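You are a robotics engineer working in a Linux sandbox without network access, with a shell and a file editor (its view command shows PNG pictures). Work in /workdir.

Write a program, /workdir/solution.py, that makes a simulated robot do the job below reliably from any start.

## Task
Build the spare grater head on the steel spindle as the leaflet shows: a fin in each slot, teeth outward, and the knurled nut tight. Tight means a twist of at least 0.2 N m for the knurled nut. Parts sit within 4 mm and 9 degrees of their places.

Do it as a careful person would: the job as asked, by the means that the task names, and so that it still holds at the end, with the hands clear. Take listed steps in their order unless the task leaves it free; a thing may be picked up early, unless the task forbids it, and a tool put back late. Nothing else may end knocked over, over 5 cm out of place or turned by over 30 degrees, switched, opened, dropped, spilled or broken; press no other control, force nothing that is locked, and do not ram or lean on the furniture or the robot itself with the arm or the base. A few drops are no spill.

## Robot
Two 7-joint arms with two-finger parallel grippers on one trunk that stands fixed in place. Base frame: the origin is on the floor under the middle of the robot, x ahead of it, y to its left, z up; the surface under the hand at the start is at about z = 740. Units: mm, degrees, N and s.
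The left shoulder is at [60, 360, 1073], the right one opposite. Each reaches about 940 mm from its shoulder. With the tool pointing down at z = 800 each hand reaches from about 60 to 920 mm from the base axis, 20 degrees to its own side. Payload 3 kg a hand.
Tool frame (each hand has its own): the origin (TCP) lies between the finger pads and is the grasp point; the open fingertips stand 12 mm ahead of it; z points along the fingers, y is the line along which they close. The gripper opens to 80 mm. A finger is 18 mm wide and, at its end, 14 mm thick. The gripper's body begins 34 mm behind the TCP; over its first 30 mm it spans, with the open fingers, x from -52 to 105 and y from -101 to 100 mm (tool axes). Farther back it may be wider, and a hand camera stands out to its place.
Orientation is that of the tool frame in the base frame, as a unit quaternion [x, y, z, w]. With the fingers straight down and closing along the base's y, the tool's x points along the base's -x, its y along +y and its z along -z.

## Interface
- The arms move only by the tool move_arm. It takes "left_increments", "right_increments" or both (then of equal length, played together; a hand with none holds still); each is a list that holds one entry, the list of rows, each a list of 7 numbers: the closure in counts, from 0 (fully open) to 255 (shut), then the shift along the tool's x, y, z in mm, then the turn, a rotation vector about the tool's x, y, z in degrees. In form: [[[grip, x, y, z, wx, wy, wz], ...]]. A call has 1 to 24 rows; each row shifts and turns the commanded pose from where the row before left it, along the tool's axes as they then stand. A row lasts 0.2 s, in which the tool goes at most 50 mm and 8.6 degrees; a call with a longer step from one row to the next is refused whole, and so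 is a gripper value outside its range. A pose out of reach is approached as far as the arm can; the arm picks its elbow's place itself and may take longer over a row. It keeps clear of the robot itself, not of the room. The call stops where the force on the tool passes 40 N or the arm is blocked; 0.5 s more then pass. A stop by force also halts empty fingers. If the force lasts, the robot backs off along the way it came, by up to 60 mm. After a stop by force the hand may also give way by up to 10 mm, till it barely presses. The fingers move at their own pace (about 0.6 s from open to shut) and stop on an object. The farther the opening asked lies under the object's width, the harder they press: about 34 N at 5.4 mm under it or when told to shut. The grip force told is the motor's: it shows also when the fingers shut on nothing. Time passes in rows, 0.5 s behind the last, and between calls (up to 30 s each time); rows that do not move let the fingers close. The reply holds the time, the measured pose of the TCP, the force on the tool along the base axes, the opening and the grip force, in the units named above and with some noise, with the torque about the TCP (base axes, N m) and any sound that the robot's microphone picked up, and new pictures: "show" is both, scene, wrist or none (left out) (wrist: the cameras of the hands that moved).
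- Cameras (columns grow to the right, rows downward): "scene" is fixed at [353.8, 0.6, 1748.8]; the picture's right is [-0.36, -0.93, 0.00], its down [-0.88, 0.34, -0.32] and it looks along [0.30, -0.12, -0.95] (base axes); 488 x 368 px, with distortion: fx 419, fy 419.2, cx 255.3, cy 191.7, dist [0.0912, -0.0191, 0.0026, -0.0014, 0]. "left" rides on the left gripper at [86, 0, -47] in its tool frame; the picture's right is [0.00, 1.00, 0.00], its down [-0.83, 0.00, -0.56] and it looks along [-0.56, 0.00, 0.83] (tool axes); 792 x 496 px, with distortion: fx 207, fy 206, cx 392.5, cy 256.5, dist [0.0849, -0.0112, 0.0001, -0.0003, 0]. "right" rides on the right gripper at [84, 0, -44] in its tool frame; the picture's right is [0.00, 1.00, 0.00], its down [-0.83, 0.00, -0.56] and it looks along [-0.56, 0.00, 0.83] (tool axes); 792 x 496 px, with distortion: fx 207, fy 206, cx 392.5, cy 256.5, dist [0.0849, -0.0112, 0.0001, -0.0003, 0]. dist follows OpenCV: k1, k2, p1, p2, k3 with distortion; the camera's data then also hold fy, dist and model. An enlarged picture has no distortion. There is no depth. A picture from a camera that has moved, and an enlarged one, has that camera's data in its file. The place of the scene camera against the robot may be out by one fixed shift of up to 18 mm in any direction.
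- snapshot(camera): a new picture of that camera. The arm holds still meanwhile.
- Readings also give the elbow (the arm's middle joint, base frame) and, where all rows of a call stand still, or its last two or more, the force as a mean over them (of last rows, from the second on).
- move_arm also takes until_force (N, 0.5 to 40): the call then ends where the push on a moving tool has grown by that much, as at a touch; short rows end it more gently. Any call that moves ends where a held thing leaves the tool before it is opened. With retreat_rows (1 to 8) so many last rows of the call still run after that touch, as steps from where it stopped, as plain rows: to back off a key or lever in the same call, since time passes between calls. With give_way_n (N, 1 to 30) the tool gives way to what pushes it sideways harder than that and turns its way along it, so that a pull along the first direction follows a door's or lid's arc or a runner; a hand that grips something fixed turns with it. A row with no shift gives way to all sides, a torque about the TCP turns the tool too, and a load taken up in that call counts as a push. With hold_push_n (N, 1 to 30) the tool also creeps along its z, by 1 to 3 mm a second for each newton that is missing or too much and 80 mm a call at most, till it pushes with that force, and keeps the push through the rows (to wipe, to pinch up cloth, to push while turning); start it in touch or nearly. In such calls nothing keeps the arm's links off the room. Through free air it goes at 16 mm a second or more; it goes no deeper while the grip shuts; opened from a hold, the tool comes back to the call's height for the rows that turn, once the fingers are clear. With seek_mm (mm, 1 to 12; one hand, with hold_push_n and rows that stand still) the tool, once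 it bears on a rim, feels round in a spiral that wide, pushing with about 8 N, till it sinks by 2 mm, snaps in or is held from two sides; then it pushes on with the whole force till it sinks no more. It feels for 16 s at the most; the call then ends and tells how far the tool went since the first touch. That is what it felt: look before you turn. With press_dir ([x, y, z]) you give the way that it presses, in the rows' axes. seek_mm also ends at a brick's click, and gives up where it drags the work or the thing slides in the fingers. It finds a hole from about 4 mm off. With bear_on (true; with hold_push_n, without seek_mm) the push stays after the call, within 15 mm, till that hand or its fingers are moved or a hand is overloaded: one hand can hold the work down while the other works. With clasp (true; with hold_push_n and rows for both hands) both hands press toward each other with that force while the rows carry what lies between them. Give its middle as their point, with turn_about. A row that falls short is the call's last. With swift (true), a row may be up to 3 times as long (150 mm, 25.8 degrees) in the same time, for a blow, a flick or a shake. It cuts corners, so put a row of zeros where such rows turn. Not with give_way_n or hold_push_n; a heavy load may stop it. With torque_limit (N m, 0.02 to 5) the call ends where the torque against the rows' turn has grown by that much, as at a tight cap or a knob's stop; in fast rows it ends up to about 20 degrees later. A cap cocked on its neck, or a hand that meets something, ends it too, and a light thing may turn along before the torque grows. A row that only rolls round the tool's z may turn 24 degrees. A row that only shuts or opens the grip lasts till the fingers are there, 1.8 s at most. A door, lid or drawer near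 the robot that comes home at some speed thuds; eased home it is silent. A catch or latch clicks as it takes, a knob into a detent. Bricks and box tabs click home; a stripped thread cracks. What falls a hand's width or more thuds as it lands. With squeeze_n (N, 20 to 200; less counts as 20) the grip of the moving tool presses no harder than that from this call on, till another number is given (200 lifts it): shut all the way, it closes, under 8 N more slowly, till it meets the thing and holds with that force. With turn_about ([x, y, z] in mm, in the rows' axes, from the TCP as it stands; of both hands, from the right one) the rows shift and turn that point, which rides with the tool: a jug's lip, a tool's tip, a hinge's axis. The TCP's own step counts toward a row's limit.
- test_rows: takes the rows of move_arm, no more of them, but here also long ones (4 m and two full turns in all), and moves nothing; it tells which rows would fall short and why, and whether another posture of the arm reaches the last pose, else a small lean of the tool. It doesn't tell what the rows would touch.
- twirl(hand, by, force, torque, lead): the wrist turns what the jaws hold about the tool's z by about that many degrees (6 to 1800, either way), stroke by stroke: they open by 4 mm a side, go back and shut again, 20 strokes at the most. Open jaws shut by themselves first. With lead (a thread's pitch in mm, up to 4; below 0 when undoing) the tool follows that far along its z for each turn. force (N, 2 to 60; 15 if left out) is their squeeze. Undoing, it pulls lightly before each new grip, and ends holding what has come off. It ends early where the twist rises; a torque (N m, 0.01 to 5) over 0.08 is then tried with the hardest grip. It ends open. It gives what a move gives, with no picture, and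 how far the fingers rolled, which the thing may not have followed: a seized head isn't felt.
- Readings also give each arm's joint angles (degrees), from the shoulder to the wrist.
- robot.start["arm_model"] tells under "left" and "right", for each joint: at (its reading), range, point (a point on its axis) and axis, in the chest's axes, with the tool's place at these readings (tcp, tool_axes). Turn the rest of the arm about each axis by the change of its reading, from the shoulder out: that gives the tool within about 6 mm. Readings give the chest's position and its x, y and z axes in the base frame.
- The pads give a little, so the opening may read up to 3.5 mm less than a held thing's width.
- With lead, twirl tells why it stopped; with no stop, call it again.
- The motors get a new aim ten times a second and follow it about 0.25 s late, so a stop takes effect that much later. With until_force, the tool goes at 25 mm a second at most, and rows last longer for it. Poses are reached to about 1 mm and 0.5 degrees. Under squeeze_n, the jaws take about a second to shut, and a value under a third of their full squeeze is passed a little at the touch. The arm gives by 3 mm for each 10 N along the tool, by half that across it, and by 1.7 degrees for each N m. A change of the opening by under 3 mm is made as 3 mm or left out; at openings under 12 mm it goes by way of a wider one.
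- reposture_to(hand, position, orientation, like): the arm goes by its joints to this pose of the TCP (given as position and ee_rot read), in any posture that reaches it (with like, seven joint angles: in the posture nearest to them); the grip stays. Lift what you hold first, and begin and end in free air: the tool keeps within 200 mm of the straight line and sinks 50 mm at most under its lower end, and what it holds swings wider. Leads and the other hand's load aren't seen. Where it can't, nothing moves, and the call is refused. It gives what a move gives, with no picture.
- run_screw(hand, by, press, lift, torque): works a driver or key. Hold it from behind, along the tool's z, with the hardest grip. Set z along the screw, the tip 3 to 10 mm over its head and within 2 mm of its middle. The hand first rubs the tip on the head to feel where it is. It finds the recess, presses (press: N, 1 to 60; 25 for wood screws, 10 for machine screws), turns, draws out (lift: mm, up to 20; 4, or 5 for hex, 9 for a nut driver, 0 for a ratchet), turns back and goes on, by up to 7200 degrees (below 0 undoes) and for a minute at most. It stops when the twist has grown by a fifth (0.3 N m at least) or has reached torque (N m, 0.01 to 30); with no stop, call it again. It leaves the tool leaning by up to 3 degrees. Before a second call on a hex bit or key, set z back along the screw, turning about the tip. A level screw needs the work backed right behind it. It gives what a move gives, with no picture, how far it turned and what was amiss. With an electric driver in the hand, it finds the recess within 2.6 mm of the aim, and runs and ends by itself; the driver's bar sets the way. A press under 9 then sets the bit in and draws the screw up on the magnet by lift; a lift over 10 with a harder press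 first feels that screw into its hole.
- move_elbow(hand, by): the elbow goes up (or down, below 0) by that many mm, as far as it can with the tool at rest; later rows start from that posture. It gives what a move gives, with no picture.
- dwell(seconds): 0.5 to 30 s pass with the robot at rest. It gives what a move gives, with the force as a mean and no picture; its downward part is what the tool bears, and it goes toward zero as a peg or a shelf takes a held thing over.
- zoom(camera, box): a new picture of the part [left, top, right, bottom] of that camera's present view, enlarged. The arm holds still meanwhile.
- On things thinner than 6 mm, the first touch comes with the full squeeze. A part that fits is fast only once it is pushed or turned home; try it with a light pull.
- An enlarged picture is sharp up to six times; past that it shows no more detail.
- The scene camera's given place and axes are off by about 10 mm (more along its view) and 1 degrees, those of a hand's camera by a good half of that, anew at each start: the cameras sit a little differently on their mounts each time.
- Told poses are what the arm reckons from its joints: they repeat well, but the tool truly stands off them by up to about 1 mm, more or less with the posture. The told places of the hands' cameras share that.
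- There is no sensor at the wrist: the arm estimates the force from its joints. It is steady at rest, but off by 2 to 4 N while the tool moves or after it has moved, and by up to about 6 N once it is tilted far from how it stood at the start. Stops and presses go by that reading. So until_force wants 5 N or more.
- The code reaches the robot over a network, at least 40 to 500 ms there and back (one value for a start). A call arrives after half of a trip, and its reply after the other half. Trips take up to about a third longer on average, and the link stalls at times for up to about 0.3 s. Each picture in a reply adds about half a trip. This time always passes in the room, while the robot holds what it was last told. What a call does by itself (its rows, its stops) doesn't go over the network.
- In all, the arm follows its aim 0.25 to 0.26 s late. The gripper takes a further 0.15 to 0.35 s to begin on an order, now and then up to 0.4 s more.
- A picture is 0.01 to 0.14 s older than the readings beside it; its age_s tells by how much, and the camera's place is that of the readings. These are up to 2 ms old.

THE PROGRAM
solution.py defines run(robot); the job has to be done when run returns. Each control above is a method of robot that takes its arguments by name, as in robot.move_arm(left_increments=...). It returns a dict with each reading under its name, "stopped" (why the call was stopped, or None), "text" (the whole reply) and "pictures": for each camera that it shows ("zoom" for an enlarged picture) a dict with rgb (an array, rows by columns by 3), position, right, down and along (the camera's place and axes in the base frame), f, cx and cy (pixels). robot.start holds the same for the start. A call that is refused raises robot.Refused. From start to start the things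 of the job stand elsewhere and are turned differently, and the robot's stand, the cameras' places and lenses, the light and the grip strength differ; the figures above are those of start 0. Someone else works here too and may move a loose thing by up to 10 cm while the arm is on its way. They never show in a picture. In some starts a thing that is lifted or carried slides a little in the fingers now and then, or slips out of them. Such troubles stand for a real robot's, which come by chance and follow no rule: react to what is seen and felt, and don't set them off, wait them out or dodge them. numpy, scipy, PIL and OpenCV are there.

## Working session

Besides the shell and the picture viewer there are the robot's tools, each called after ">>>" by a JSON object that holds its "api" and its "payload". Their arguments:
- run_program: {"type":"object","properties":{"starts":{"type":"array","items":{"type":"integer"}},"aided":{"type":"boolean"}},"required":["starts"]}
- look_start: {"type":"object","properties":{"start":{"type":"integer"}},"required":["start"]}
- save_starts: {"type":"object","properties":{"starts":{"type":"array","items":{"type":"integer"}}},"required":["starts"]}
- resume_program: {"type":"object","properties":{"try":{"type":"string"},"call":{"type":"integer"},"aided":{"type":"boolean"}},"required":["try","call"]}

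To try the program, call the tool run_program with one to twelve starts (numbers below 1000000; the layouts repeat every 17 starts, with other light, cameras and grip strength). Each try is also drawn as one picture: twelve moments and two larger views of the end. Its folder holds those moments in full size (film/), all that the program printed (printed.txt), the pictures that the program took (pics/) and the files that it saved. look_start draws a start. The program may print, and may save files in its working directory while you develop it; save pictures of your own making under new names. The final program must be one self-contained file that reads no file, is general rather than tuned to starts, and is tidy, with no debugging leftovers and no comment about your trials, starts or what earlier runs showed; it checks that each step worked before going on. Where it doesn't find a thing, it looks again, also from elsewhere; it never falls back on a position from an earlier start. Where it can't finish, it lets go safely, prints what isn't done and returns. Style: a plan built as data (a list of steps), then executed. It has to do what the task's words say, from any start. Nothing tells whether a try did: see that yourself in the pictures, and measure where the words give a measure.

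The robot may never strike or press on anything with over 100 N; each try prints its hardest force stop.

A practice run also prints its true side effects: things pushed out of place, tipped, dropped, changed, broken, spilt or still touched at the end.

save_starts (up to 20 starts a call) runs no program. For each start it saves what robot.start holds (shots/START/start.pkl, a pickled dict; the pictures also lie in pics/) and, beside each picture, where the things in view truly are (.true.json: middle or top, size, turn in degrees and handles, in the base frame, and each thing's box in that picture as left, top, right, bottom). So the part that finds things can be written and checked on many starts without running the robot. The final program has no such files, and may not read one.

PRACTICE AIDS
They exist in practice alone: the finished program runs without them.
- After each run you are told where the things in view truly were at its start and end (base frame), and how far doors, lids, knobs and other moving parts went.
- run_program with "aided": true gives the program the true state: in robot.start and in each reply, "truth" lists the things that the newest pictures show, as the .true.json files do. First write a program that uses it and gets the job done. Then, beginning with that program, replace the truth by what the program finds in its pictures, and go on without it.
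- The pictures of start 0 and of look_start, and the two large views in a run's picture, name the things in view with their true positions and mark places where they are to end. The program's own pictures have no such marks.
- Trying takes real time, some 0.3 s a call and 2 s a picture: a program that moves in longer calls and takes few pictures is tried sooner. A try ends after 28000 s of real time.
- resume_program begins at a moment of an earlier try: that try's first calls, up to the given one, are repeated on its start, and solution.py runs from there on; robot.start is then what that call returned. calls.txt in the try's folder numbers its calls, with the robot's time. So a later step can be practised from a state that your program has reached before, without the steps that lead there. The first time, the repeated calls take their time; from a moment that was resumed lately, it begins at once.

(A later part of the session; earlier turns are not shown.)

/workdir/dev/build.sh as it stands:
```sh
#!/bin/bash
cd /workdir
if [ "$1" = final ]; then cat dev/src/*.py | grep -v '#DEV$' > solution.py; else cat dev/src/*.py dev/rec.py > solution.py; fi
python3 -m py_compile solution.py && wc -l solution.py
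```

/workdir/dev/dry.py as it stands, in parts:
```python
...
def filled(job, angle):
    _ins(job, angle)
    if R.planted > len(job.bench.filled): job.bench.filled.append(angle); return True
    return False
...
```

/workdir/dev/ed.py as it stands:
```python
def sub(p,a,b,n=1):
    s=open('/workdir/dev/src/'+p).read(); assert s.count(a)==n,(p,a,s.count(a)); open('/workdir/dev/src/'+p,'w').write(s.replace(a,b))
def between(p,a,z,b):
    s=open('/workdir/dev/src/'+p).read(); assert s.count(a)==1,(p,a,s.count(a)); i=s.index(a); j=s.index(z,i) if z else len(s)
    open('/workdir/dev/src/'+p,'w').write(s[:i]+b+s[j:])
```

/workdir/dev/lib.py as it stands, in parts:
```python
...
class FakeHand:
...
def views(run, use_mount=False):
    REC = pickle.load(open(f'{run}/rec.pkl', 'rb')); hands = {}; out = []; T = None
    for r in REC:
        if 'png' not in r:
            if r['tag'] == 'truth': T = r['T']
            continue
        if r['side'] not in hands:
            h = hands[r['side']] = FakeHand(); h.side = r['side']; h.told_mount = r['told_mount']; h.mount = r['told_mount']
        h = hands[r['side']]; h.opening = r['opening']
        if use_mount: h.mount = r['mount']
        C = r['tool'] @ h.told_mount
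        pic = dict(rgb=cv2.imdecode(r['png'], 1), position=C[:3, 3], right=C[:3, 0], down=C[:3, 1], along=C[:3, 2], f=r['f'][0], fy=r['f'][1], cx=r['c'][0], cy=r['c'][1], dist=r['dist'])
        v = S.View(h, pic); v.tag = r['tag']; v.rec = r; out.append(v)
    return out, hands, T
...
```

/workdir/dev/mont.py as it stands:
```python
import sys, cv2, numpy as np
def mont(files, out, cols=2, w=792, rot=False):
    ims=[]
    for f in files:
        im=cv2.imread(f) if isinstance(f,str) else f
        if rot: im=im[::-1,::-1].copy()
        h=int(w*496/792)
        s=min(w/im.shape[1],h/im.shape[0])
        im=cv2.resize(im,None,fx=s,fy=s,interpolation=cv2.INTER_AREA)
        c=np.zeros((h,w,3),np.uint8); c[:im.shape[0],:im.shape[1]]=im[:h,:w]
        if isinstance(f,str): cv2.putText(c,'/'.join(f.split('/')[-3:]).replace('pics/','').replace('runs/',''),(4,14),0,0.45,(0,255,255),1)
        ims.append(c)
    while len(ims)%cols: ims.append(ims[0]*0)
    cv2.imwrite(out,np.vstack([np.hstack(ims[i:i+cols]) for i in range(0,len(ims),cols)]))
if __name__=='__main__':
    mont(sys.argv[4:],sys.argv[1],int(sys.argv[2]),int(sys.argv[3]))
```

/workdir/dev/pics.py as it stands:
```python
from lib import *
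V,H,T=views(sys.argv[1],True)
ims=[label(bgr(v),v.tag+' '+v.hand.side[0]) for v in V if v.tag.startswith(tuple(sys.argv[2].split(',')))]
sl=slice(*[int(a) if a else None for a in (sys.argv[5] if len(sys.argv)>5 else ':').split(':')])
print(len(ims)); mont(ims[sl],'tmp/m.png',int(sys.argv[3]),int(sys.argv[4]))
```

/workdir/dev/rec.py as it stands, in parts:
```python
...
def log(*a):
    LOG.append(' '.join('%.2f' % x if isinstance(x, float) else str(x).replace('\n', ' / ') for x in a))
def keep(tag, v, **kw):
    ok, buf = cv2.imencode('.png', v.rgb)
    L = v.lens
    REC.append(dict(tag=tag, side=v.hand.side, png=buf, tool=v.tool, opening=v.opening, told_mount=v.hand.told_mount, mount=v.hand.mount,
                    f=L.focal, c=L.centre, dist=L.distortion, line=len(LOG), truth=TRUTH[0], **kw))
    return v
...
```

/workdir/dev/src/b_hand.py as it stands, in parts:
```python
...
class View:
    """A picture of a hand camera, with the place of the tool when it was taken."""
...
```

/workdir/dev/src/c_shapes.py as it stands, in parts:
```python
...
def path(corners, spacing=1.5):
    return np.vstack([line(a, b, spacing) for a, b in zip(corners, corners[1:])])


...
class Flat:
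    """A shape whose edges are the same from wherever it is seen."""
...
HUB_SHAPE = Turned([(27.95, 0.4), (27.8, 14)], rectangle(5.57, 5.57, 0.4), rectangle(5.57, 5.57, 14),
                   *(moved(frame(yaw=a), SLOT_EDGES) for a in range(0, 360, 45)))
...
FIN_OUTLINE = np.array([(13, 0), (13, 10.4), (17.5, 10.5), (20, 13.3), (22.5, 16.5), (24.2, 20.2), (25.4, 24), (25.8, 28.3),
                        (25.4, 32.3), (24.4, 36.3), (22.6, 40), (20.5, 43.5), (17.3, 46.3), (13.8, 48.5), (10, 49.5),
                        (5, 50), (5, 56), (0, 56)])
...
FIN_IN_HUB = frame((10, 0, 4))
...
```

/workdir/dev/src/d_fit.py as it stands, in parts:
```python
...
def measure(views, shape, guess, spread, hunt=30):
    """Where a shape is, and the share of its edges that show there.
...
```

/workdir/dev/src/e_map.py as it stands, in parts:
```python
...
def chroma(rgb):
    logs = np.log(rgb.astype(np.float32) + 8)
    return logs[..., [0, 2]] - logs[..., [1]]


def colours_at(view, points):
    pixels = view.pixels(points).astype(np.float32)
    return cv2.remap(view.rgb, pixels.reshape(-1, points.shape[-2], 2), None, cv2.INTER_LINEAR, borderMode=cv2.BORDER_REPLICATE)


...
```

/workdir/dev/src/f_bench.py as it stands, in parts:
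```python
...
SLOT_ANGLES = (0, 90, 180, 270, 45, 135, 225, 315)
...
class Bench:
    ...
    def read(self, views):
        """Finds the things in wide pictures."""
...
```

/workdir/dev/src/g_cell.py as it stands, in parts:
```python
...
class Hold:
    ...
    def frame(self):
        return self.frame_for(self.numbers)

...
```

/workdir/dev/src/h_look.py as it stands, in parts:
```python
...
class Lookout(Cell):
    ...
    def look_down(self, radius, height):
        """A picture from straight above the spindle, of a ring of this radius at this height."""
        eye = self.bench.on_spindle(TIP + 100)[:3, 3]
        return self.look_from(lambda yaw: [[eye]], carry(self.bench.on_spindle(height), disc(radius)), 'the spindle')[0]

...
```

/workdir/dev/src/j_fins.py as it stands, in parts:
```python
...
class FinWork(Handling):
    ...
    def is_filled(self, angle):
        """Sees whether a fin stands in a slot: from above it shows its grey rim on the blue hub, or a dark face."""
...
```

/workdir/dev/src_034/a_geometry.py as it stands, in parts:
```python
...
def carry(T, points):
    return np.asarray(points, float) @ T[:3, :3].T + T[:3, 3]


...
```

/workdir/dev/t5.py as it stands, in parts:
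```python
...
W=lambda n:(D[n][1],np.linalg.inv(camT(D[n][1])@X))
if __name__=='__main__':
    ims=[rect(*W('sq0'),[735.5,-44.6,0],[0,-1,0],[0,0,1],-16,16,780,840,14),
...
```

```bash
cd /workdir; awk '/^wall/{f=1} f' runs/040*/log.txt | grep -v '^near\|^at' | sed 's/\.[0-9]*//g; s/  */ /g; s/\[ /[/g; s/ \]/]/g; s/elbow \[[-0-9]* /E[/' | cut -c1-120 | paste - - - 
```

```text
wall -510	LEG	 go [692 -242 1080 120 25] E[-336 1361]
 go [661 -190 1033 88 13] E[-326 1347]	 go [632 -141 990 60 2] E[-322 1350]	 go [597 -79 937 24 -10] E[-303 1355]
 go [572 -36 900 0 -20] E[-265 1345]	LEG2	 go [606 -162 900 52 -20] E[-382 1344]
elbow -70 -48	 go [611 -181 900 60 -20] E[-380 1347]	elbow -58 -21
 go [620 -243 900 88 -20] E[-377 1347]	 go [626 -282 900 107 -19] E[-395 1338]	 go [629 -309 899 119 -20] E[-405 1331]
 go [630 -310 900 120 -20] E[-406 1329]	 go [630 -331 900 120 -20] E[-412 1329]	LEG
 go [630 -310 900 120 -20] E[-406 1330]	 go [628 -315 900 109 -19] E[-404 1338]	 go [626 -321 900 98 -17] E[-399 1344]
 go [624 -327 900 84 -16] E[-392 1350]	 go [621 -334 899 68 -14] E[-385 1355]	 go [620 -338 900 60 -13] E[-380 1356]
 go [617 -348 899 39 -10] E[-372 1360]	 go [614 -359 899 16 -8] E[-366 1362]	 go [612 -368 900 0 -6] E[-362 1362]
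 go [606 -371 900 -28 -3] E[-355 1361]	 go [600 -376 900 -58 -0] E[-353 1360]	 go [600 -376 900 -60 0] E[-353 1360]
 go [600 -430 900 -60 0] E[-367 1359]	LEG2	 go [600 -430 1018 -60 0] E[-370 1385]
 go [600 -376 1018 -60 0] E[-360 1386]	 go [599 -370 1018 -31 -0] E[-360 1386]	 go [600 -365 1018 -7 0] E[-360 1386]
 go [599 -371 1018 21 0] E[-360 1386]	 go [600 -376 1018 45 0] E[-361 1385]	 go [599 -366 1018 73 -0] E[-360 1386]
 go [600 -357 1018 97 0] E[-359 1386]	 go [600 -364 1018 126 -0] E[-359 1386]	 go [600 -369 1018 150 0] E[-361 1386]
 go [600 -430 1018 150 0] E[-370 1385]	 go [600 -430 900 150 0] E[-373 1360]	LEG
 go [600 -430 1018 150 0] E[-370 1385]	 go [600 -369 1018 150 0] E[-361 1386]	 go [599 -372 1018 122 9] E[-359 1389]
 go [599 -375 1018 100 16] E[-355 1387]	 go [547 -367 1018 71 26] E[-350 1388]	 go [509 -361 1018 50 33] E[-347 1386]
 go [472 -342 1018 18 43] E[-346 1374]	 go [450 -330 1018 0 50] E[-352 1372]	 go [450 -330 900 0 50] E[-343 1343]
LEG2	 go [493 -320 900 32 35] E[-331 1358]	 go [517 -314 900 50 26] E[-333 1366]
 go [569 -315 899 86 9] E[-346 1370]	 go [588 -315 900 100 3] E[-353 1365]	 go [554 -324 900 128 -10] E[-365 1371]
 go [528 -330 900 150 -20] E[-371 1367]	 go [450 -330 900 150 -20] E[-358 1389]	 go [528 -330 900 150 -20] E[-370 1366]
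 go [555 -327 932 125 -16] E[-367 1376]	 go [580 -324 966 100 -13] E[-364 1380]	 go [594 -328 1003 72 -9] E[-359 1388]
 go [605 -332 1033 50 -6] E[-357 1388]	 go [595 -333 1073 19 -2] E[-354 1392]	 go [590 -335 1100 0 0] E[-353 1394]
cpu 7		
```

```bash
cd /workdir; cp -r dev/src dev/src_041; dev/build.sh; cat dev/sum.py
```

```text
2032 solution.py
import sys,glob,re
for d in sorted(glob.glob(f'/workdir/runs/{sys.argv[1]}_start*')):
    L=open(d+'/log.txt').read().split('\n'); print('##',d.split('/')[-1],'lifts',sum(l.startswith('shut') for l in L),'downs',sum(l.startswith('down') for l in L),L[-2][:20])
    step=last=''
    for l in L:
        if l.startswith('=='): step=l[3:]
        if l.startswith('shut'): last=l
        if l.startswith('SLIP'): print('  ',l,'| from',last[last.rindex('['):])
        if l.startswith(('TROUBLE','CRASH')) or l.startswith('!!') and 'left the tool' not in l: print('  ',l[:150] if l[0]!='C' else l[-300:])
        if l.startswith('hold'):
            v=[float(x) for x in re.search(r'\[(.*?)\]',l)[1].split()]
            if max(abs(v[0]),abs(v[2]))>1.6 or abs(v[3])>2: print('   slid?',step,l)
        if l.startswith('seat') and '[' in l and (float(l.split()[-1])<0.4 or abs(float(re.search(r'\[(.*?)\]',l)[1].split()[2])-1.5)>2): print('   seat?',step,l)
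        if l.startswith('twirl') and 'strokes' in l and 'call it again' not in l and len(sys.argv)>2: print('  ',l[:260])
```

>>> {"api": "run_program", "payload": {"starts": [43,50,36,38,39,40]}}

```text
start 43: the program ran to its end; ended at 1066 s after 783 calls; force stops 0; side effects: none; picture: runs/041_start43/film.png
truly, at the start (base frame, mm): brass back plate middle [862.0, 104.0, 760.0], turned -11.0 degrees; slotted hub middle [564.0, -212.0, 747.0], turned -70.0 degrees; toothed fin middle [704.0, 15.0, 772.0], turned 167.0 degrees; toothed fin middle [695.0, -22.0, 772.0], turned 167.0 degrees; toothed fin middle [686.0, -59.0, 772.0], turned 167.0 degrees; toothed fin middle [678.0, -96.0, 772.0], turned 167.0 degrees; toothed fin middle [669.0, -133.0, 772.0], turned 167.0 degrees; toothed fin middle [661.0, -170.0, 772.0], turned 167.0 degrees; toothed fin middle [652.0, -207.0, 772.0], turned 167.0 degrees; toothed fin middle [644.0, -244.0, 772.0], turned 167.0 degrees; nose cap middle [850.0, -280.0, 749.0], turned -51.0 degrees; fibre washer middle [788.0, 118.0, 759.0], turned -11.0 degrees; knurled nut middle [840.0, -166.0, 750.0], turned -159.0 degrees; perforated sleeve middle [695.0, 285.0, 769.0], turned 0.0 degrees; steel spindle middle [785.0, -45.0, 825.0], turned -90.0 degrees; washer rest middle [828.0, 110.0, 749.0], turned -101.0 degrees
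truly, at the end (base frame, mm): brass back plate middle [785.0, -44.0, 810.0], turned -14.0 degrees; slotted hub middle [785.0, -45.0, 819.0], turned -7.0 degrees; toothed fin middle [799.0, -63.0, 844.0], turned -52.0 degrees; toothed fin middle [766.0, -58.0, 844.0], turned -142.0 degrees; toothed fin middle [769.0, -28.0, 844.0], turned 128.0 degrees; toothed fin middle [802.0, -29.0, 844.0], turned 38.0 degrees; toothed fin middle [783.0, -68.0, 844.0], turned -96.0 degrees; toothed fin middle [763.0, -41.0, 844.0], turned 173.0 degrees; toothed fin middle [787.0, -22.0, 844.0], turned 83.0 degrees; toothed fin middle [808.0, -46.0, 844.0], turned -7.0 degrees; nose cap middle [785.0, -45.0, 877.0], turned -47.0 degrees; fibre washer middle [785.0, -45.0, 887.0], turned -27.0 degrees; knurled nut middle [785.0, -45.0, 898.0], turned 160.0 degrees; steel cup middle [655.0, 395.0, 757.0], turned 0.0 degrees; perforated sleeve middle [695.0, 285.0, 769.0], turned 0.0 degrees; fin holder middle [679.0, -118.0, 747.0], turned -103.0 degrees
The grater head is built.

start 50: the program ran to its end; ended at 1214 s after 814 calls; force stops 0; side effects: none; picture: runs/041_start50/film.png
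truly, at the start (base frame, mm): brass back plate middle [831.0, 70.0, 760.0], turned -18.0 degrees; slotted hub middle [767.0, -222.0, 747.0], turned 175.0 degrees; toothed fin middle [658.0, 53.0, 772.0], turned 174.0 degrees; toothed fin middle [654.0, 15.0, 772.0], turned 174.0 degrees; toothed fin middle [650.0, -22.0, 772.0], turned 174.0 degrees; toothed fin middle [646.0, -60.0, 772.0], turned 174.0 degrees; toothed fin middle [642.0, -98.0, 772.0], turned 174.0 degrees; toothed fin middle [637.0, -136.0, 772.0], turned 174.0 degrees; toothed fin middle [633.0, -173.0, 772.0], turned 174.0 degrees; toothed fin middle [629.0, -211.0, 772.0], turned 174.0 degrees; nose cap middle [822.0, -146.0, 749.0], turned 66.0 degrees; fibre washer middle [760.0, 93.0, 759.0], turned -18.0 degrees; knurled nut middle [562.0, -97.0, 750.0], turned 38.0 degrees; perforated sleeve middle [695.0, 285.0, 769.0], turned 0.0 degrees; steel spindle middle [785.0, -45.0, 825.0], turned -90.0 degrees; fin holder middle [650.0, -80.0, 747.0], turned -96.0 degrees
truly, at the end (base frame, mm): brass back plate middle [785.0, -45.0, 810.0], turned 3.0 degrees; slotted hub middle [785.0, -45.0, 819.0], turned 84.0 degrees; toothed fin middle [799.0, -64.0, 844.0], turned -51.0 degrees; toothed fin middle [768.0, -59.0, 844.0], turned -141.0 degrees; toothed fin middle [772.0, -26.0, 844.0], turned 129.0 degrees; toothed fin middle [803.0, -29.0, 844.0], turned 39.0 degrees; toothed fin middle [785.0, -69.0, 844.0], turned -96.0 degrees; toothed fin middle [763.0, -41.0, 844.0], turned 174.0 degrees; toothed fin middle [790.0, -22.0, 844.0], turned 84.0 degrees; toothed fin middle [808.0, -49.0, 844.0], turned -6.0 degrees; nose cap middle [786.0, -45.0, 877.0], turned -65.0 degrees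; fibre washer middle [785.0, -45.0, 887.0], turned -39.0 degrees; knurled nut middle [785.0, -45.0, 898.0], turned -89.0 degrees; steel cup middle [655.0, 395.0, 757.0], turned 0.0 degrees; perforated sleeve middle [695.0, 285.0, 769.0], turned 0.0 degrees; fin holder middle [650.0, -78.0, 747.0], turned -96.0 degrees
The grater head is built.

start 36: the program ran to its end; ended at 2584 s after 1741 calls; force stops 1, the hardest at 45 N; side effects: none; picture: runs/041_start36/film.png
truly, at the start (base frame, mm): brass back plate middle [762.0, 122.0, 760.0], turned -1.0 degrees; slotted hub middle [584.0, -277.0, 747.0], turned -144.0 degrees; toothed fin middle [596.0, 81.0, 772.0], turned 173.0 degrees; toothed fin middle [591.0, 43.0, 772.0], turned 173.0 degrees; toothed fin middle [586.0, 6.0, 772.0], turned 173.0 degrees; toothed fin middle [582.0, -32.0, 772.0], turned 173.0 degrees; toothed fin middle [577.0, -70.0, 772.0], turned 173.0 degrees; toothed fin middle [573.0, -108.0, 772.0], turned 173.0 degrees; toothed fin middle [568.0, -145.0, 772.0], turned 173.0 degrees; toothed fin middle [563.0, -183.0, 772.0], turned 173.0 degrees; nose cap middle [807.0, -266.0, 749.0], turned 93.0 degrees; fibre washer middle [687.0, 124.0, 759.0], turned -1.0 degrees; knurled nut middle [738.0, -236.0, 750.0], turned -32.0 degrees; perforated sleeve middle [645.0, 285.0, 769.0], turned 0.0 degrees; steel spindle middle [735.0, -45.0, 825.0], turned -90.0 degrees; washer rest middle [727.0, 123.0, 749.0], turned -91.0 degrees
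truly, at the end (base frame, mm): brass back plate middle [734.0, -45.0, 810.0], turned -42.0 degrees; slotted hub middle [735.0, -45.0, 819.0], turned 179.0 degrees; toothed fin middle [596.0, 81.0, 772.0], turned 173.0 degrees; toothed fin middle [591.0, 43.0, 772.0], turned 173.0 degrees; toothed fin middle [586.0, 5.0, 772.0], turned 173.0 degrees; toothed fin middle [582.0, -33.0, 772.0], turned 173.0 degrees; toothed fin middle [577.0, -70.0, 772.0], turned 173.0 degrees; toothed fin middle [573.0, -108.0, 772.0], turned 173.0 degrees; toothed fin middle [649.0, -193.0, 753.0], turned 173.0 degrees; toothed fin middle [757.0, -48.0, 844.0], turned -1.0 degrees; nose cap middle [807.0, -266.0, 749.0], turned 93.0 degrees; fibre washer middle [687.0, 124.0, 759.0], turned -1.0 degrees; knurled nut middle [738.0, -236.0, 750.0], turned -32.0 degrees; steel cup middle [605.0, 395.0, 757.0], turned 0.0 degrees; perforated sleeve middle [645.0, 285.0, 769.0], turned 0.0 degrees; steel spindle middle [735.0, -45.0, 825.0], turned -90.0 degrees
Could not put a fin in the slot at 0 degrees: the check did not show it done.
Could not put a fin in the slot at 0 degrees: the right arm was held up (stopped in row 1 (right hand): the force on the tool passed its limit at 45 N (the readings are from after the stop); the commanded pose is now the measured one).
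Could not put a fin in the slot at 0 degrees: the fin does not go into its slot.
Could not put a fin in the slot at 0 degrees: the fin does not go into its slot.
Could not put a fin in the slot at 0 degrees: the fin does not go into its slot.
Could not put a fin in the slot at 0 degrees: the fin does not go into its slot.
Could not put a fin in the slot at 0 degrees: the fin does not go into its slot.
Could not put a fin in the slot at 0 degrees: the fin does not go into its slot.
Not done: put a fin in the slot at 0 degrees; put a fin in the slot at 90 degrees; put a fin in the slot at 180 degrees; put a fin in the slot at 270 degrees; put a fin in the slot at 45 degrees; put a fin in the slot at 135 degrees; put a fin in the slot at 225 degrees; put a fin in the slot at 315 degrees; put on the nose cap; put on the red washer; screw the knurled nut tight; take the hands away

start 38: the program ran to its end; ended at 1189 s after 686 calls; force stops 0; side effects: none; picture: runs/041_start38/film.png
truly, at the start (base frame, mm): brass back plate middle [735.0, 72.0, 760.0], turned 2.0 degrees; slotted hub middle [471.0, -198.0, 747.0], turned 35.0 degrees; toothed fin middle [537.0, 157.0, 772.0], turned -174.0 degrees; toothed fin middle [540.0, 120.0, 772.0], turned -174.0 degrees; toothed fin middle [544.0, 82.0, 772.0], turned -174.0 degrees; toothed fin middle [548.0, 44.0, 772.0], turned -174.0 degrees; toothed fin middle [551.0, 6.0, 772.0], turned -174.0 degrees; toothed fin middle [555.0, -32.0, 772.0], turned -174.0 degrees; toothed fin middle [559.0, -69.0, 772.0], turned -174.0 degrees; toothed fin middle [562.0, -107.0, 772.0], turned -174.0 degrees; nose cap middle [752.0, -132.0, 749.0], turned -115.0 degrees; fibre washer middle [660.0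, 69.0, 759.0], turned 2.0 degrees; knurled nut middle [690.0, -307.0, 750.0], turned 40.0 degrees; perforated sleeve middle [595.0, 285.0, 769.0], turned 0.0 degrees; drain disc middle [725.0, 240.0, 755.0], turned 0.0 degrees; steel spindle middle [685.0, -45.0, 825.0], turned -90.0 degrees
truly, at the end (base frame, mm): brass back plate middle [685.0, -45.0, 810.0], turned -35.0 degrees; slotted hub middle [685.0, -45.0, 819.0], turned -8.0 degrees; toothed fin middle [688.0, -22.0, 844.0], turned 82.0 degrees; toothed fin middle [701.0, -62.0, 844.0], turned -53.0 degrees; toothed fin middle [667.0, -59.0, 844.0], turned -143.0 degrees; toothed fin middle [670.0, -28.0, 844.0], turned 127.0 degrees; toothed fin middle [703.0, -29.0, 844.0], turned 37.0 degrees; toothed fin middle [680.0, -68.0, 844.0], turned -98.0 degrees; toothed fin middle [663.0, -41.0, 844.0], turned 172.0 degrees; toothed fin middle [708.0, -46.0, 844.0], turned -8.0 degrees; nose cap middle [685.0, -45.0, 877.0], turned -80.0 degrees; fibre washer middle [685.0, -44.0, 887.0], turned 168.0 degrees; knurled nut middle [685.0, -45.0, 898.0], turned 135.0 degrees; steel cup middle [555.0, 395.0, 757.0], turned 0.0 degrees; perforated sleeve middle [595.0, 285.0, 769.0], turned 0.0 degrees; steel spindle middle [685.0, -45.0, 825.0], turned -96.0 degrees
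The grater head is built.

start 39: the program ran to its end; ended at 1392 s after 824 calls; force stops 0; side effects: none; picture: runs/041_start39/film.png
truly, at the start (base frame, mm): brass back plate middle [727.0, 130.0, 760.0], turned 4.0 degrees; slotted hub middle [603.0, -307.0, 747.0], turned 165.0 degrees; toothed fin middle [537.0, 124.0, 772.0], turned -177.0 degrees; toothed fin middle [538.0, 86.0, 772.0], turned -177.0 degrees; toothed fin middle [540.0, 48.0, 772.0], turned -177.0 degrees; toothed fin middle [542.0, 10.0, 772.0], turned -177.0 degrees; toothed fin middle [544.0, -28.0, 772.0], turned -177.0 degrees; toothed fin middle [546.0, -66.0, 772.0], turned -177.0 degrees; toothed fin middle [547.0, -104.0, 772.0], turned -177.0 degrees; toothed fin middle [549.0, -142.0, 772.0], turned -177.0 degrees; nose cap middle [626.0, -147.0, 749.0], turned 87.0 degrees; fibre washer middle [652.0, 125.0, 759.0], turned 4.0 degrees; knurled nut middle [434.0, -79.0, 750.0], turned -71.0 degrees; perforated sleeve middle [595.0, 285.0, 769.0], turned 0.0 degrees; steel cup middle [555.0, 395.0, 757.0], turned 0.0 degrees; drain disc middle [725.0, 240.0, 755.0], turned 0.0 degrees
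truly, at the end (base frame, mm): brass back plate middle [685.0, -45.0, 810.0], turned -48.0 degrees; slotted hub middle [685.0, -45.0, 819.0], turned 84.0 degrees; toothed fin middle [689.0, -22.0, 844.0], turned 84.0 degrees; toothed fin middle [700.0, -63.0, 844.0], turned -51.0 degrees; toothed fin middle [669.0, -61.0, 844.0], turned -141.0 degrees; toothed fin middle [673.0, -26.0, 844.0], turned 129.0 degrees; toothed fin middle [702.0, -29.0, 844.0], turned 39.0 degrees; toothed fin middle [685.0, -68.0, 844.0], turned -96.0 degrees; toothed fin middle [662.0, -43.0, 844.0], turned 174.0 degrees; toothed fin middle [709.0, -45.0, 844.0], turned -6.0 degrees; nose cap middle [685.0, -45.0, 877.0], turned -81.0 degrees; fibre washer middle [685.0, -45.0, 887.0], turned 158.0 degrees; knurled nut middle [685.0, -45.0, 898.0], turned -121.0 degrees; steel cup middle [555.0, 395.0, 757.0], turned 0.0 degrees; perforated sleeve middle [595.0, 285.0, 769.0], turned 0.0 degrees; steel spindle middle [685.0, -45.0, 825.0], turned -96.0 degrees
Could not put on the slotted hub: the slotted hub is not where it was.
Could not screw the knurled nut tight: the knurled nut does not sit right in the fingers.
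The grater head is built.

start 40: the program ran to its end; ended at 2946 s after 2098 calls; force stops 2, the hardest at 40 N; side effects: none; picture: runs/041_start40/film.png
truly, at the start (base frame, mm): brass back plate middle [762.0, 118.0, 760.0], turned -10.0 degrees; slotted hub middle [616.0, -328.0, 747.0], turned 104.0 degrees; toothed fin middle [553.0, 75.0, 772.0], turned 179.0 degrees; toothed fin middle [553.0, 37.0, 772.0], turned 179.0 degrees; toothed fin middle [552.0, -1.0, 772.0], turned 179.0 degrees; toothed fin middle [552.0, -39.0, 772.0], turned 179.0 degrees; toothed fin middle [551.0, -77.0, 772.0], turned 179.0 degrees; toothed fin middle [551.0, -115.0, 772.0], turned 179.0 degrees; toothed fin middle [551.0, -153.0, 772.0], turned 179.0 degrees; toothed fin middle [550.0, -191.0, 772.0], turned 179.0 degrees; nose cap middle [805.0, 17.0, 749.0], turned -39.0 degrees; fibre washer middle [688.0, 132.0, 759.0], turned -10.0 degrees; knurled nut middle [700.0, -261.0, 750.0], turned 130.0 degrees; perforated sleeve middle [595.0, 285.0, 769.0], turned 0.0 degrees; steel cup middle [555.0, 395.0, 757.0], turned 0.0 degrees; steel spindle middle [685.0, -45.0, 825.0], turned -90.0 degrees
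truly, at the end (base frame, mm): brass back plate middle [685.0, -45.0, 810.0], turned -43.0 degrees; slotted hub middle [685.0, -45.0, 819.0], turned 172.0 degrees; toothed fin middle [688.0, -22.0, 844.0], turned 82.0 degrees; toothed fin middle [671.0, -27.0, 844.0], turned 127.0 degrees; toothed fin middle [703.0, -31.0, 844.0], turned 37.0 degrees; toothed fin middle [667.0, -59.0, 844.0], turned -143.0 degrees; toothed fin middle [684.0, -67.0, 844.0], turned -98.0 degrees; toothed fin middle [700.0, -62.0, 844.0], turned -53.0 degrees; toothed fin middle [663.0, -42.0, 844.0], turned 172.0 degrees; toothed fin middle [708.0, -46.0, 844.0], turned -8.0 degrees; nose cap middle [685.0, -45.0, 877.0], turned -64.0 degrees; fibre washer middle [685.0, -45.0, 887.0], turned -11.0 degrees; knurled nut middle [685.0, -45.0, 898.0], turned -147.0 degrees; steel cup middle [555.0, 395.0, 757.0], turned 0.0 degrees; perforated sleeve middle [595.0, 285.0, 769.0], turned 0.0 degrees; steel spindle middle [685.0, -45.0, 825.0], turned -96.0 degrees
Could not put a fin in the slot at 270 degrees: what the right hand held has slipped out.
Could not put a fin in the slot at 45 degrees: what the right hand held has slipped out.
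Could not put a fin in the slot at 225 degrees: what the left hand held has slipped out.
Could not put a fin in the slot at 225 degrees: what the right hand held has slipped out.
Could not put a fin in the slot at 225 degrees: what the right hand held has slipped out.
Could not put a fin in the slot at 225 degrees: what the left hand held has slipped out.
Could not put on the nose cap: the nose cap does not go down the spindle.
Could not put on the nose cap: the nose cap does not go down the spindle.
The grater head is built.
```

```bash
cd /workdir; export OMP_NUM_THREADS=1; python3 dev/sum.py 041 | cut -c1-150 | grep -v "does not go into"; grep -h "near wall" runs/041*/log.txt | awk '{print $4,$5}' | sort -k2 -n | head -3; grep "seat fin" runs/041_start36/log.txt | head -3; python3 dev/pics.py runs/041_start36 "seat fin" 2 800 :2
```

```text
## 041_start36 lifts 4 downs 150 cpu 35.85
   TROUBLE put a fin in the slot at 0 degrees: the check did not show it done.
   !! call 302 stopped in row 1 (right hand): the force on the tool passed its limit at 45 N (the readings are from after the stop); the commanded pos
   TROUBLE put a fin in the slot at 0 degrees: the right arm was held up (stopped in row 1 (right hand): the force on the tool passed its limit at 45 
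## 041_start38 lifts 13 downs 14 cpu 37.13
## 041_start39 lifts 14 downs 16 cpu 69.58
   TROUBLE put on the slotted hub: the slotted hub is not where it was.
   seat? put on the slotted hub seat slotted hub [ 0.9   0.22 -5.01] 60.36 0.00
   seat? put on the slotted hub seat slotted hub [1.81 0.08 0.15] 85.76 0.00
   seat? put on the slotted hub seat slotted hub [-0.42 -1.46  8.32] 21.97 0.00
   seat? put on the slotted hub seat slotted hub [ 3.06 -1.99 13.46] 57.51 0.00
   seat? put on the slotted hub seat slotted hub [ 0.91  0.21 20.96] 16.05 0.00
   seat? put on the slotted hub seat slotted hub [ 4.16 -3.09 21.86] 51.34 0.00
   TROUBLE screw the knurled nut tight: the knurled nut does not sit right in the fingers.
   seat? screw the knurled nut tight seat knurled nut [-1.29  3.34  2.4 ] 0.11 0.00
   seat? screw the knurled nut tight seat knurled nut [ 4.55 -0.09  2.68] 0.11 0.00
   seat? screw the knurled nut tight seat knurled nut [ 3.53 -1.05  6.7 ] 0.11 0.00
## 041_start40 lifts 19 downs 72 cpu 434.73
   SLIP fin [600.  -99.5 952.2] 392.30 | from [ 543.  -114.7  786.5] 388.30
   TROUBLE put a fin in the slot at 270 degrees: what the right hand held has slipped out.
   SLIP fin [603.2 -61.  951.1] 505.90 | from [543.6 -40.3 786.6] 496.60
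   TROUBLE put a fin in the slot at 45 degrees: what the right hand held has slipped out.
   !! call 617 stopped in row 1 (right hand): the force on the tool passed its limit at 40 N (the readings are from after the stop); the commanded pos
   SLIP fin [ 467.9  237.  1099.8] 842.50 | from [ 462.1   12.3 1026. ] 838.00
   TROUBLE put a fin in the slot at 225 degrees: what the left hand held has slipped out.
   SLIP fin [503.5 -41.6 973.6] 1037.50 | from [ 462.1   12.3 1026. ] 838.00
   TROUBLE put a fin in the slot at 225 degrees: what the right hand held has slipped out.
   SLIP fin [546.9 -22.4 886.2] 1286.60 | from [ 480.1  -11.5 1023.7] 1264.70
   TROUBLE put a fin in the slot at 225 degrees: what the right hand held has slipped out.
   SLIP fin [471.    0.  998.9] 1486.30 | from [ 480.1  -11.5 1023.7] 1264.70
   TROUBLE put a fin in the slot at 225 degrees: what the left hand held has slipped out.
   TROUBLE put on the nose cap: the nose cap does not go down the spindle.
   slid? put on the nose cap hold [ 1.33  0.01  0.16 -3.85 -0.  ] 0.97 39.10
   TROUBLE put on the nose cap: the nose cap does not go down the spindle.
## 041_start43 lifts 14 downs 20 cpu 41.73
## 041_start50 lifts 14 downs 24 cpu 41.21
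57.1 -386.9
256.1 -384.
284.1 -383.9
seat fin False False
seat fin False False
2
```

View /workdir/tmp/m.png

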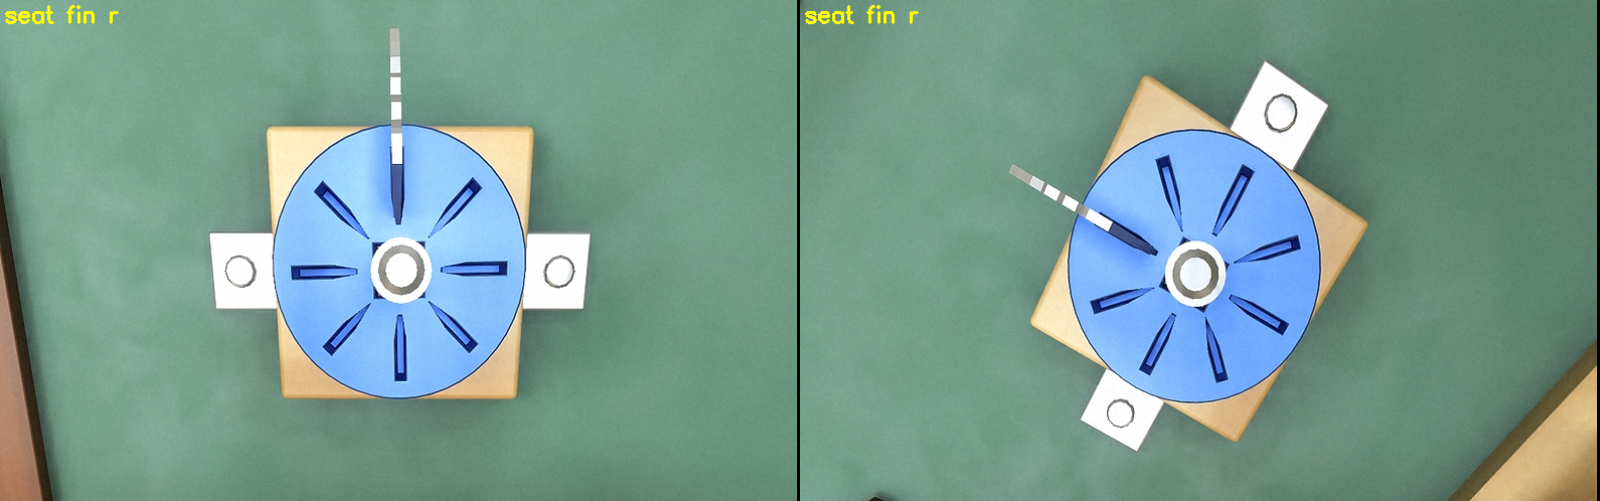

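```bash
cd /workdir; export OMP_NUM_THREADS=1; cat > dev/t36.py <<'E'
from lib import *
out=[]
for run in sorted(glob.glob('runs/02[3-9]_*')+glob.glob('runs/034*')+glob.glob('runs/041*')):
    if not os.path.exists(run+'/rec.pkl'): continue
    REC=[r for r in pickle.load(open(run+'/rec.pkl','rb')) if r['tag']=='seat fin']
    L=open(run+'/log.txt').read().split('\n')
    for r in REC:
        if 'angle' not in r or 'guess' not in r: continue
        step=max(i for i,l in enumerate(L[:r['line']]) if l.startswith('=='))
        seg=L[step:r['line']]
        last=[l for l in seg if l.startswith(('down','TROUBLE','SLIP','base','chose the fin holder','chose the slot'))]
        planted=bool(last) and last[-1].startswith('down') or run.endswith('start36')
        out.append((run[5:],r,planted))
pickle.dump(out,open('tmp/seat.pkl','wb')); print(len(out),sum(p for *_,p in out),len({o[0] for o in out}))
E
python3 dev/t36.py; cat > dev/t37.py <<'E'
from lib import *
def view_of(r):
    h=FakeHand(); h.side=r['side']; h.told_mount=r['told_mount']; h.mount=r['mount']; h.opening=r['opening']; C=r['tool']@h.told_mount
    return View(h,dict(rgb=cv2.imdecode(r['png'],1),position=C[:3,3],right=C[:3,0],down=C[:3,1],along=C[:3,2],f=r['f'][0],fy=r['f'][1],cx=r['c'][0],cy=r['c'][1],dist=r['dist']))
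def strip(v,hub,angle,a0,a1,w=7):
    along,across=np.meshgrid(np.arange(a0,a1+.1,.5),np.arange(-w,w+.1,.25),indexing='ij')
    return colours_at(v,carry(hub@frame(yaw=angle),np.dstack([along,across,np.full(along.shape,14)])))
if __name__=='__main__':
  D=pickle.load(open('tmp/seat.pkl','rb')); F=[]
  for run,r,planted in D:
    v=view_of(r); k=SLOT_ANGLES.index(r['angle'])
    hub,sh=measure([v],HUB_SHAPE,r['guess'],[1.5,1.5,.5,0,0,1.5],20)
    for i,a in enumerate(SLOT_ANGLES):
        if i<k: continue
        f=[]
        for base in (r['guess'],hub):
            s=np.sqrt(strip(v,base,a,24.5,26.5,5).astype(float)*255)
            f.append(np.median(np.linalg.norm(s[:,4:]-s[:,:-4],axis=2).max(1)))
        rgb=strip(v,hub,a,21,26.5); b=np.diff(chroma(rgb))[...,0]; f.append(1-np.median(b.min(1))/np.median(b))
        fin=Flat(*[path(np.insert(FIN_OUTLINE[7:16],1,y,axis=1)) for y in (-.75,.75)])
        _,share=measure([v],fin,hub@frame(yaw=a)@FIN_IN_HUB,[.3,.4,.3,2,0,2],6); f.append(share)
        F.append((run,r['angle'],a,i==k and planted,*f,sh))
  pickle.dump(F,open('tmp/F.pkl','wb'))
  A=np.array([f[4:] for f in F]); y=np.array([f[3] for f in F]); print(y.sum(),(~y).sum())
  for j in range(A.shape[1]): print(j,'filled',np.sort(A[y,j])[:7],'empty',np.sort(A[~y,j])[-7:])
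E
python3 dev/t37.py
```

```text
125 112 16
112 446
0 filled [70.94 73.8  75.72 76.95 77.17 79.47 80.33] empty [ 17.99  18.45  19.4   19.9   22.55  33.06 102.62]
1 filled [63.07 70.02 72.92 74.91 75.03 78.25 79.06] empty [13.11 13.16 13.25 13.37 13.57 17.05 18.3 ]
2 filled [0.79 0.81 0.82 0.82 0.82 0.86 0.87] empty [0.22 0.22 0.23 0.23 0.23 0.24 0.3 ]
3 filled [0.35 0.44 0.47 0.47 0.5  0.5  0.5 ] empty [0.44 0.44 0.47 0.47 0.47 0.5  0.56]
4 filled [0.62 0.62 0.62 0.63 0.63 0.63 0.65] empty [0.89 0.89 0.89 0.89 0.89 0.89 0.89]
```

```bash
cd /workdir/dev; export OMP_NUM_THREADS=1; python3 - <<'E'
from ed import *
between('j_fins.py',"    def is_filled(self, angle):","    # ------------------------------------------------------------ a fin that was dropped",'''    def is_filled(self, angle):
        """Sees whether a fin stands in a slot: from above, its rim shows as a grey or a sharp stripe on the hub's blue edge."""
        view = self.look_down(44, 100)
        keep('seat fin', view, guess=self.bench.hub, angle=angle)  #DEV
        hub, _ = measure([view], HUB_SHAPE, self.bench.hub, [1.5, 1.5, 0.5, 0, 0, 1.5], hunt=20)
        along, across = np.meshgrid(np.arange(21, 26.6, 0.5), np.arange(-5, 5.1, 0.25), indexing='ij')
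        rgb = colours_at(view, carry(hub @ frame(yaw=angle), np.dstack([along, across, np.full(along.shape, 14)])))
        blueness, shade = np.diff(chroma(rgb))[..., 0], np.sqrt(255.0 * rgb[-5:])
        grey = np.median(blueness.min(1)) < 0.4 * np.median(blueness)
        sharp = np.median(np.linalg.norm(shade[:, 4:] - shade[:, :-4], axis=2).max(1)) > 45
        log('seat fin', grey, sharp)  #DEV
        if grey or sharp:
            self.bench.filled.append(angle)
        return grey or sharp

''')
E
cd ..; L=runs/041_start40/log.txt; n=$(grep -n "call 617" $L | cut -d: -f1); sed -n "$((n-9)),$((n+14))p" $L | sed 's/  */ /g' | cut -c1-170; echo; awk '/== put on the nose cap/{f=1} /== put on the red/{f=0} f' $L | grep -v "settle\|^at\|elbow\|near\|recover" | sed 's/  */ /g; s/down \[//' | cut -c1-95 | awk 'NR<34 || NR>44'
```

```text
at right [608.45 -90.18 839.05 80. 0. ] [28.0, 29.9, -1.8, 113.7, 1.8, 36.2, -55.0] 702.60
stray [ 562. -124. 740.06] [ 562.98 -125.51 754.62] -151.89 tilt 1.79 0.89
chose a view of the table right [757.37 -91.87 839.05 0. 0. ] clear 10 of 40 strain 0.92
at right [ 757.37 -161.87 839.05 0. 0. ] [27.6, 48.7, -15.3, 81.6, 14.9, 51.5, 7.9] 725.80
stray [ 716. -122. 740.06] [ 712.46 -122.59 743.22] 150.83 tilt 5.51 0.90
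chose the dropped fin right [ 562.98 -125.51 770.62 28.11 0. ] clear 16 of 6 strain 0.84
at right [ 562.98 -125.51 835.62 28.11 0. ] [36.8, 23.7, -11.3, 126.1, 8.6, 31.1, -9.0] 749.60
flat fin [ 563.19 -125.58 755.25] -151.58 0.78 pinch 1
 settle [-0.01 0.12 -0.35]
!! call 617 stopped in row 1 (right hand): the force on the tool passed its limit at 40 N (the readings are from after the stop); the commanded pose is now the measured o
pinch 25.10 18.00 [ 563.4 -125.1 766.4] 759.00
chose a free place right [ 510.41 -330. 766.06 0. 0. ] clear 16 of 72 strain 0.92
at right [ 510.41 -330. 766.06 0. 0. ] [20.5, 24.5, -12.6, 143.3, 22.6, 13.7, -12.8] 763.90
chose a view of the table right [ 538.77 -299.87 821.17 0. 12. ] clear 16 of 91 strain 0.73
at right [ 538.77 -369.87 821.17 0. 12. ] [21.3, 21.2, -21.5, 132.4, 12.2, 40.4, -10.0] 769.90
stray [ 510. -330. 740.06] [ 511.19 -329.29 741.88] 179.86 tilt 2.94 0.90
chose the dropped fin right [ 518.19 -329.31 757.81 179.86 0. ] clear 16 of 4 strain 0.92
near wall [ 256.1 -384. 1332.9] -508.00 [ 588.81 -324.58 822.81 179.86 0. ]
at right [ 518.19 -329.31 822.81 179.86 0. ] [-12.6, 14.9, 14.8, 144.7, -10.9, 21.3, -168.0] 797.20
flat fin [ 510.24 -329.01 740.93] 179.78 0.70 pinch 0
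 settle [-0.26 -0.84 -0.47]
 settle [-0.16 -0.04 0.03]
pinch 25.10 18.10 [ 517.8 -328.6 752.5] 809.40
near wall [ 284.1 -383.9 1308.9] -508.00 [ 589.17 -323.7 782.5 179.43 0.11]

== put on the nose cap
chose the nose cap left [ 802.29 18. 756.23 -180. 20. ] clear 10 of 10 strain 0.96
found nose cap [803.47 17.58 740.43] -0.00 0.92
shut 39.50 39.90 [ -4.18 -0.04 16.43 20.28 179.93] [801.9 17.4 757. ] 2286.60
chose the spindle left [ 682.47 -44.4 884.92 -195. 20.28] clear 16 of 8 strain 0.83
tip [-1.76 1.23 -0.12] 0.67
hold [ 1.6 -0.04 -0.26 -0.27 -0.03] 0.93 39.50
 0. 0. -0.] [ 0.41 -0.33] 152.60 True [0.9, -0.5, 0.1]
 0.7 0. -0. ] [ 0.61 -0.33] 152.70 True [-0.1, -1.3, 0.7]
 0.35 0.61 -0. ] [0.84 0.33] 152.61 True [1.3, -0.9, 0.1]
-0.35 0.61 -0. ] [0.51 0.34] 152.80 True [0.4, 0.0, 1.5]
-0.7 0. -0. ] [-0.47 -0.1 ] 152.61 True [1.1, -0.1, -0.3]
-0.35 -0.61 -0. ] [-0.1 -1.3] 152.60 True [0.8, 0.3, 0.8]
 0.35 -0.61 -0. ] [ 0.31 -0.58] 152.49 True [1.0, -0.4, 1.2]
 1.4 0. -0. ] [ 1.67 -0.72] 133.70 True [1.6, -0.6, -0.3]
 1.21 0.7 -0. ] [1.61 0.14] 133.70 True [-0.2, 0.6, 0.4]
 0.7 1.21 -0. ] [1.38 0.75] 133.38 True [1.2, -2.0, 1.7]
 0. 1.4 -0. ] [0.81 1.04] 133.60 True [2.0, -0.9, 0.9]
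-0.7 1.21 -0. ] [-0.26 1.23] 133.91 True [3.0, -1.4, 0.2]
-1.21 0.7 -0. ] [-0.46 0.73] 133.51 True [3.2, -1.6, 0.4]
-1.4 0. -0. ] [-0.85 -0.44] 133.81 True [2.1, -1.8, 0.8]
-1.21 -0.7 -0. ] [-0.74 -0.96] 133.80 True [2.3, -0.8, 1.3]
-0.7 -1.21 -0. ] [-0.64 -1.24] 133.62 True [2.1, -0.6, 0.8]
-0. -1.4 -0. ] [ 0. -1.6] 133.60 True [2.0, -0.6, 0.9]
 0.7 -1.21 -0. ] [ 1.34 -1.66] 132.99 True [1.2, -0.7, 0.8]
 1.21 -0.7 -0. ] [ 1.84 -1.8 ] 132.51 True [0.7, -0.2, 1.7]
TROUBLE put on the nose cap: the nose cap does not go down the spindle.
chose the spindle left [ 681.17 -44.09 884.14 -195. 20.01] clear 16 of 8 strain 0.83
tip [-1.38 1.22 0.04] 0.65
hold [ 1.33 0.01 0.16 -3.85 -0. ] 0.97 39.10
 0. 0. -0.] [ 0.48 -0.45] 153.68 True [1.5, -0.5, -0.2]
 0.7 0. -0. ] [ 1.98 -0.42] 153.08 True [0.4, -0.7, -1.1]
 0.35 0.61 -0. ] [1.48 0.34] 153.70 True [1.7, -1.2, 1.0]
-1.21 -0.7 -0. ] [-0.62 -1.16] 130.00 False [2.6, 0.0, 5.2]
-0.7 -1.21 -0. ] [-0.66 -1.66] 129.90 False [2.5, 0.4, 4.1]
-0. -1.4 -0. ] [ 0.85 -2.63] 130.20 False [0.6, 0.7, 4.5]
 0.7 -1.21 -0. ] [ 1.31 -1.12] 130.09 False [-0.1, -0.4, 3.3]
 1.21 -0.7 -0. ] [ 1.55 -0.91] 129.78 True [0.1, -1.4, 1.7]
TROUBLE put on the nose cap: the nose cap does not go down the spindle.
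chose the spindle left [ 680.95 -44.03 884.09 -195. 16.16] clear 16 of 11 strain 0.85
tip [-1.05 0.98 -0.01] 0.67
hold [-0.26 0.06 0.65 0.33 -0. ] 0.95 39.10
 0. 0. -0.] [ 0.13 -0.63] 152.25 True [-0.1, -0.5, 0.0]
 0.7 0. -0. ] [ 1.17 -0.48] 129.13 True [-0.6, -0.2, 1.9]
chose a view of the spindle left [ 613.12 -24.75 939.28 -200. 12. ] clear 16 of 47 strain 0.76
seat nose cap [-1.09 1.95 1.01] 0.20 0.94
```

```bash
cd /workdir; for r in runs/02[0-9]_* runs/034_* runs/041_*; do [ -f $r/log.txt ] && { x=$(awk '/== put on the nose cap/{f=1} /== put on the red/{f=0} f&&/^down/{printf "%s ", $(NF-4)} f&&/^chose the spindle/{printf "<%s %s> ", substr($4,1,1), $(NF-6)}' $r/log.txt); [ -n "$x" ] && echo "${r:5} $x" | cut -c1-250; }; done; python3 dev/pics.py runs/041_start40 "tip,hold nose" 3 620 4:10
```

```text
022_start12 <r -0.24]> 128.36 
022_start13 <r -0.02]> 132.62 131.52 128.73 
022_start14 <r 0.31]> 132.14 131.94 131.64 131.95 131.65 129.25 
022_start15 <r 0.11]> 131.68 131.68 127.99 
022_start16 <r 0.02]> 129.05 
025_start20 <r -0.13]> 128.96 
025_start33 <r 9.95]> 151.73 152.03 132.93 132.03 128.43 
028_start19 <r -0.09]> 132.25 128.95 
028_start25 <r 0.16]> 152.69 152.39 128.99 
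034_start26 <r -0.15]> 129.36 
034_start27 <r 0.15]> 152.83 152.73 152.83 152.73 152.63 129.03 
034_start28 <r 0.19]> 131.10 128.40 
034_start34 <r 10.23]> 152.06 151.96 151.96 132.86 132.66 128.56 
041_start38 <r 0.03]> 132.16 128.66 
041_start39 <r -0.24]> 128.35 
041_start40 <l 20.28]> 152.60 152.70 152.61 152.80 152.61 152.60 152.49 133.70 133.70 133.38 133.60 133.91 133.51 133.81 133.80 133.62 133.60 132.99 132.51 <l 20.01]> 153.68 153.08 153.70 153.80 153.58 153.39 134.89 134.78 134.79 134.79 130.00 130.12
041_start43 <r 20.05]> 128.24 
041_start50 <r 9.51]> 132.51 132.31 132.51 132.21 130.22 130.22 128.12 
17
```

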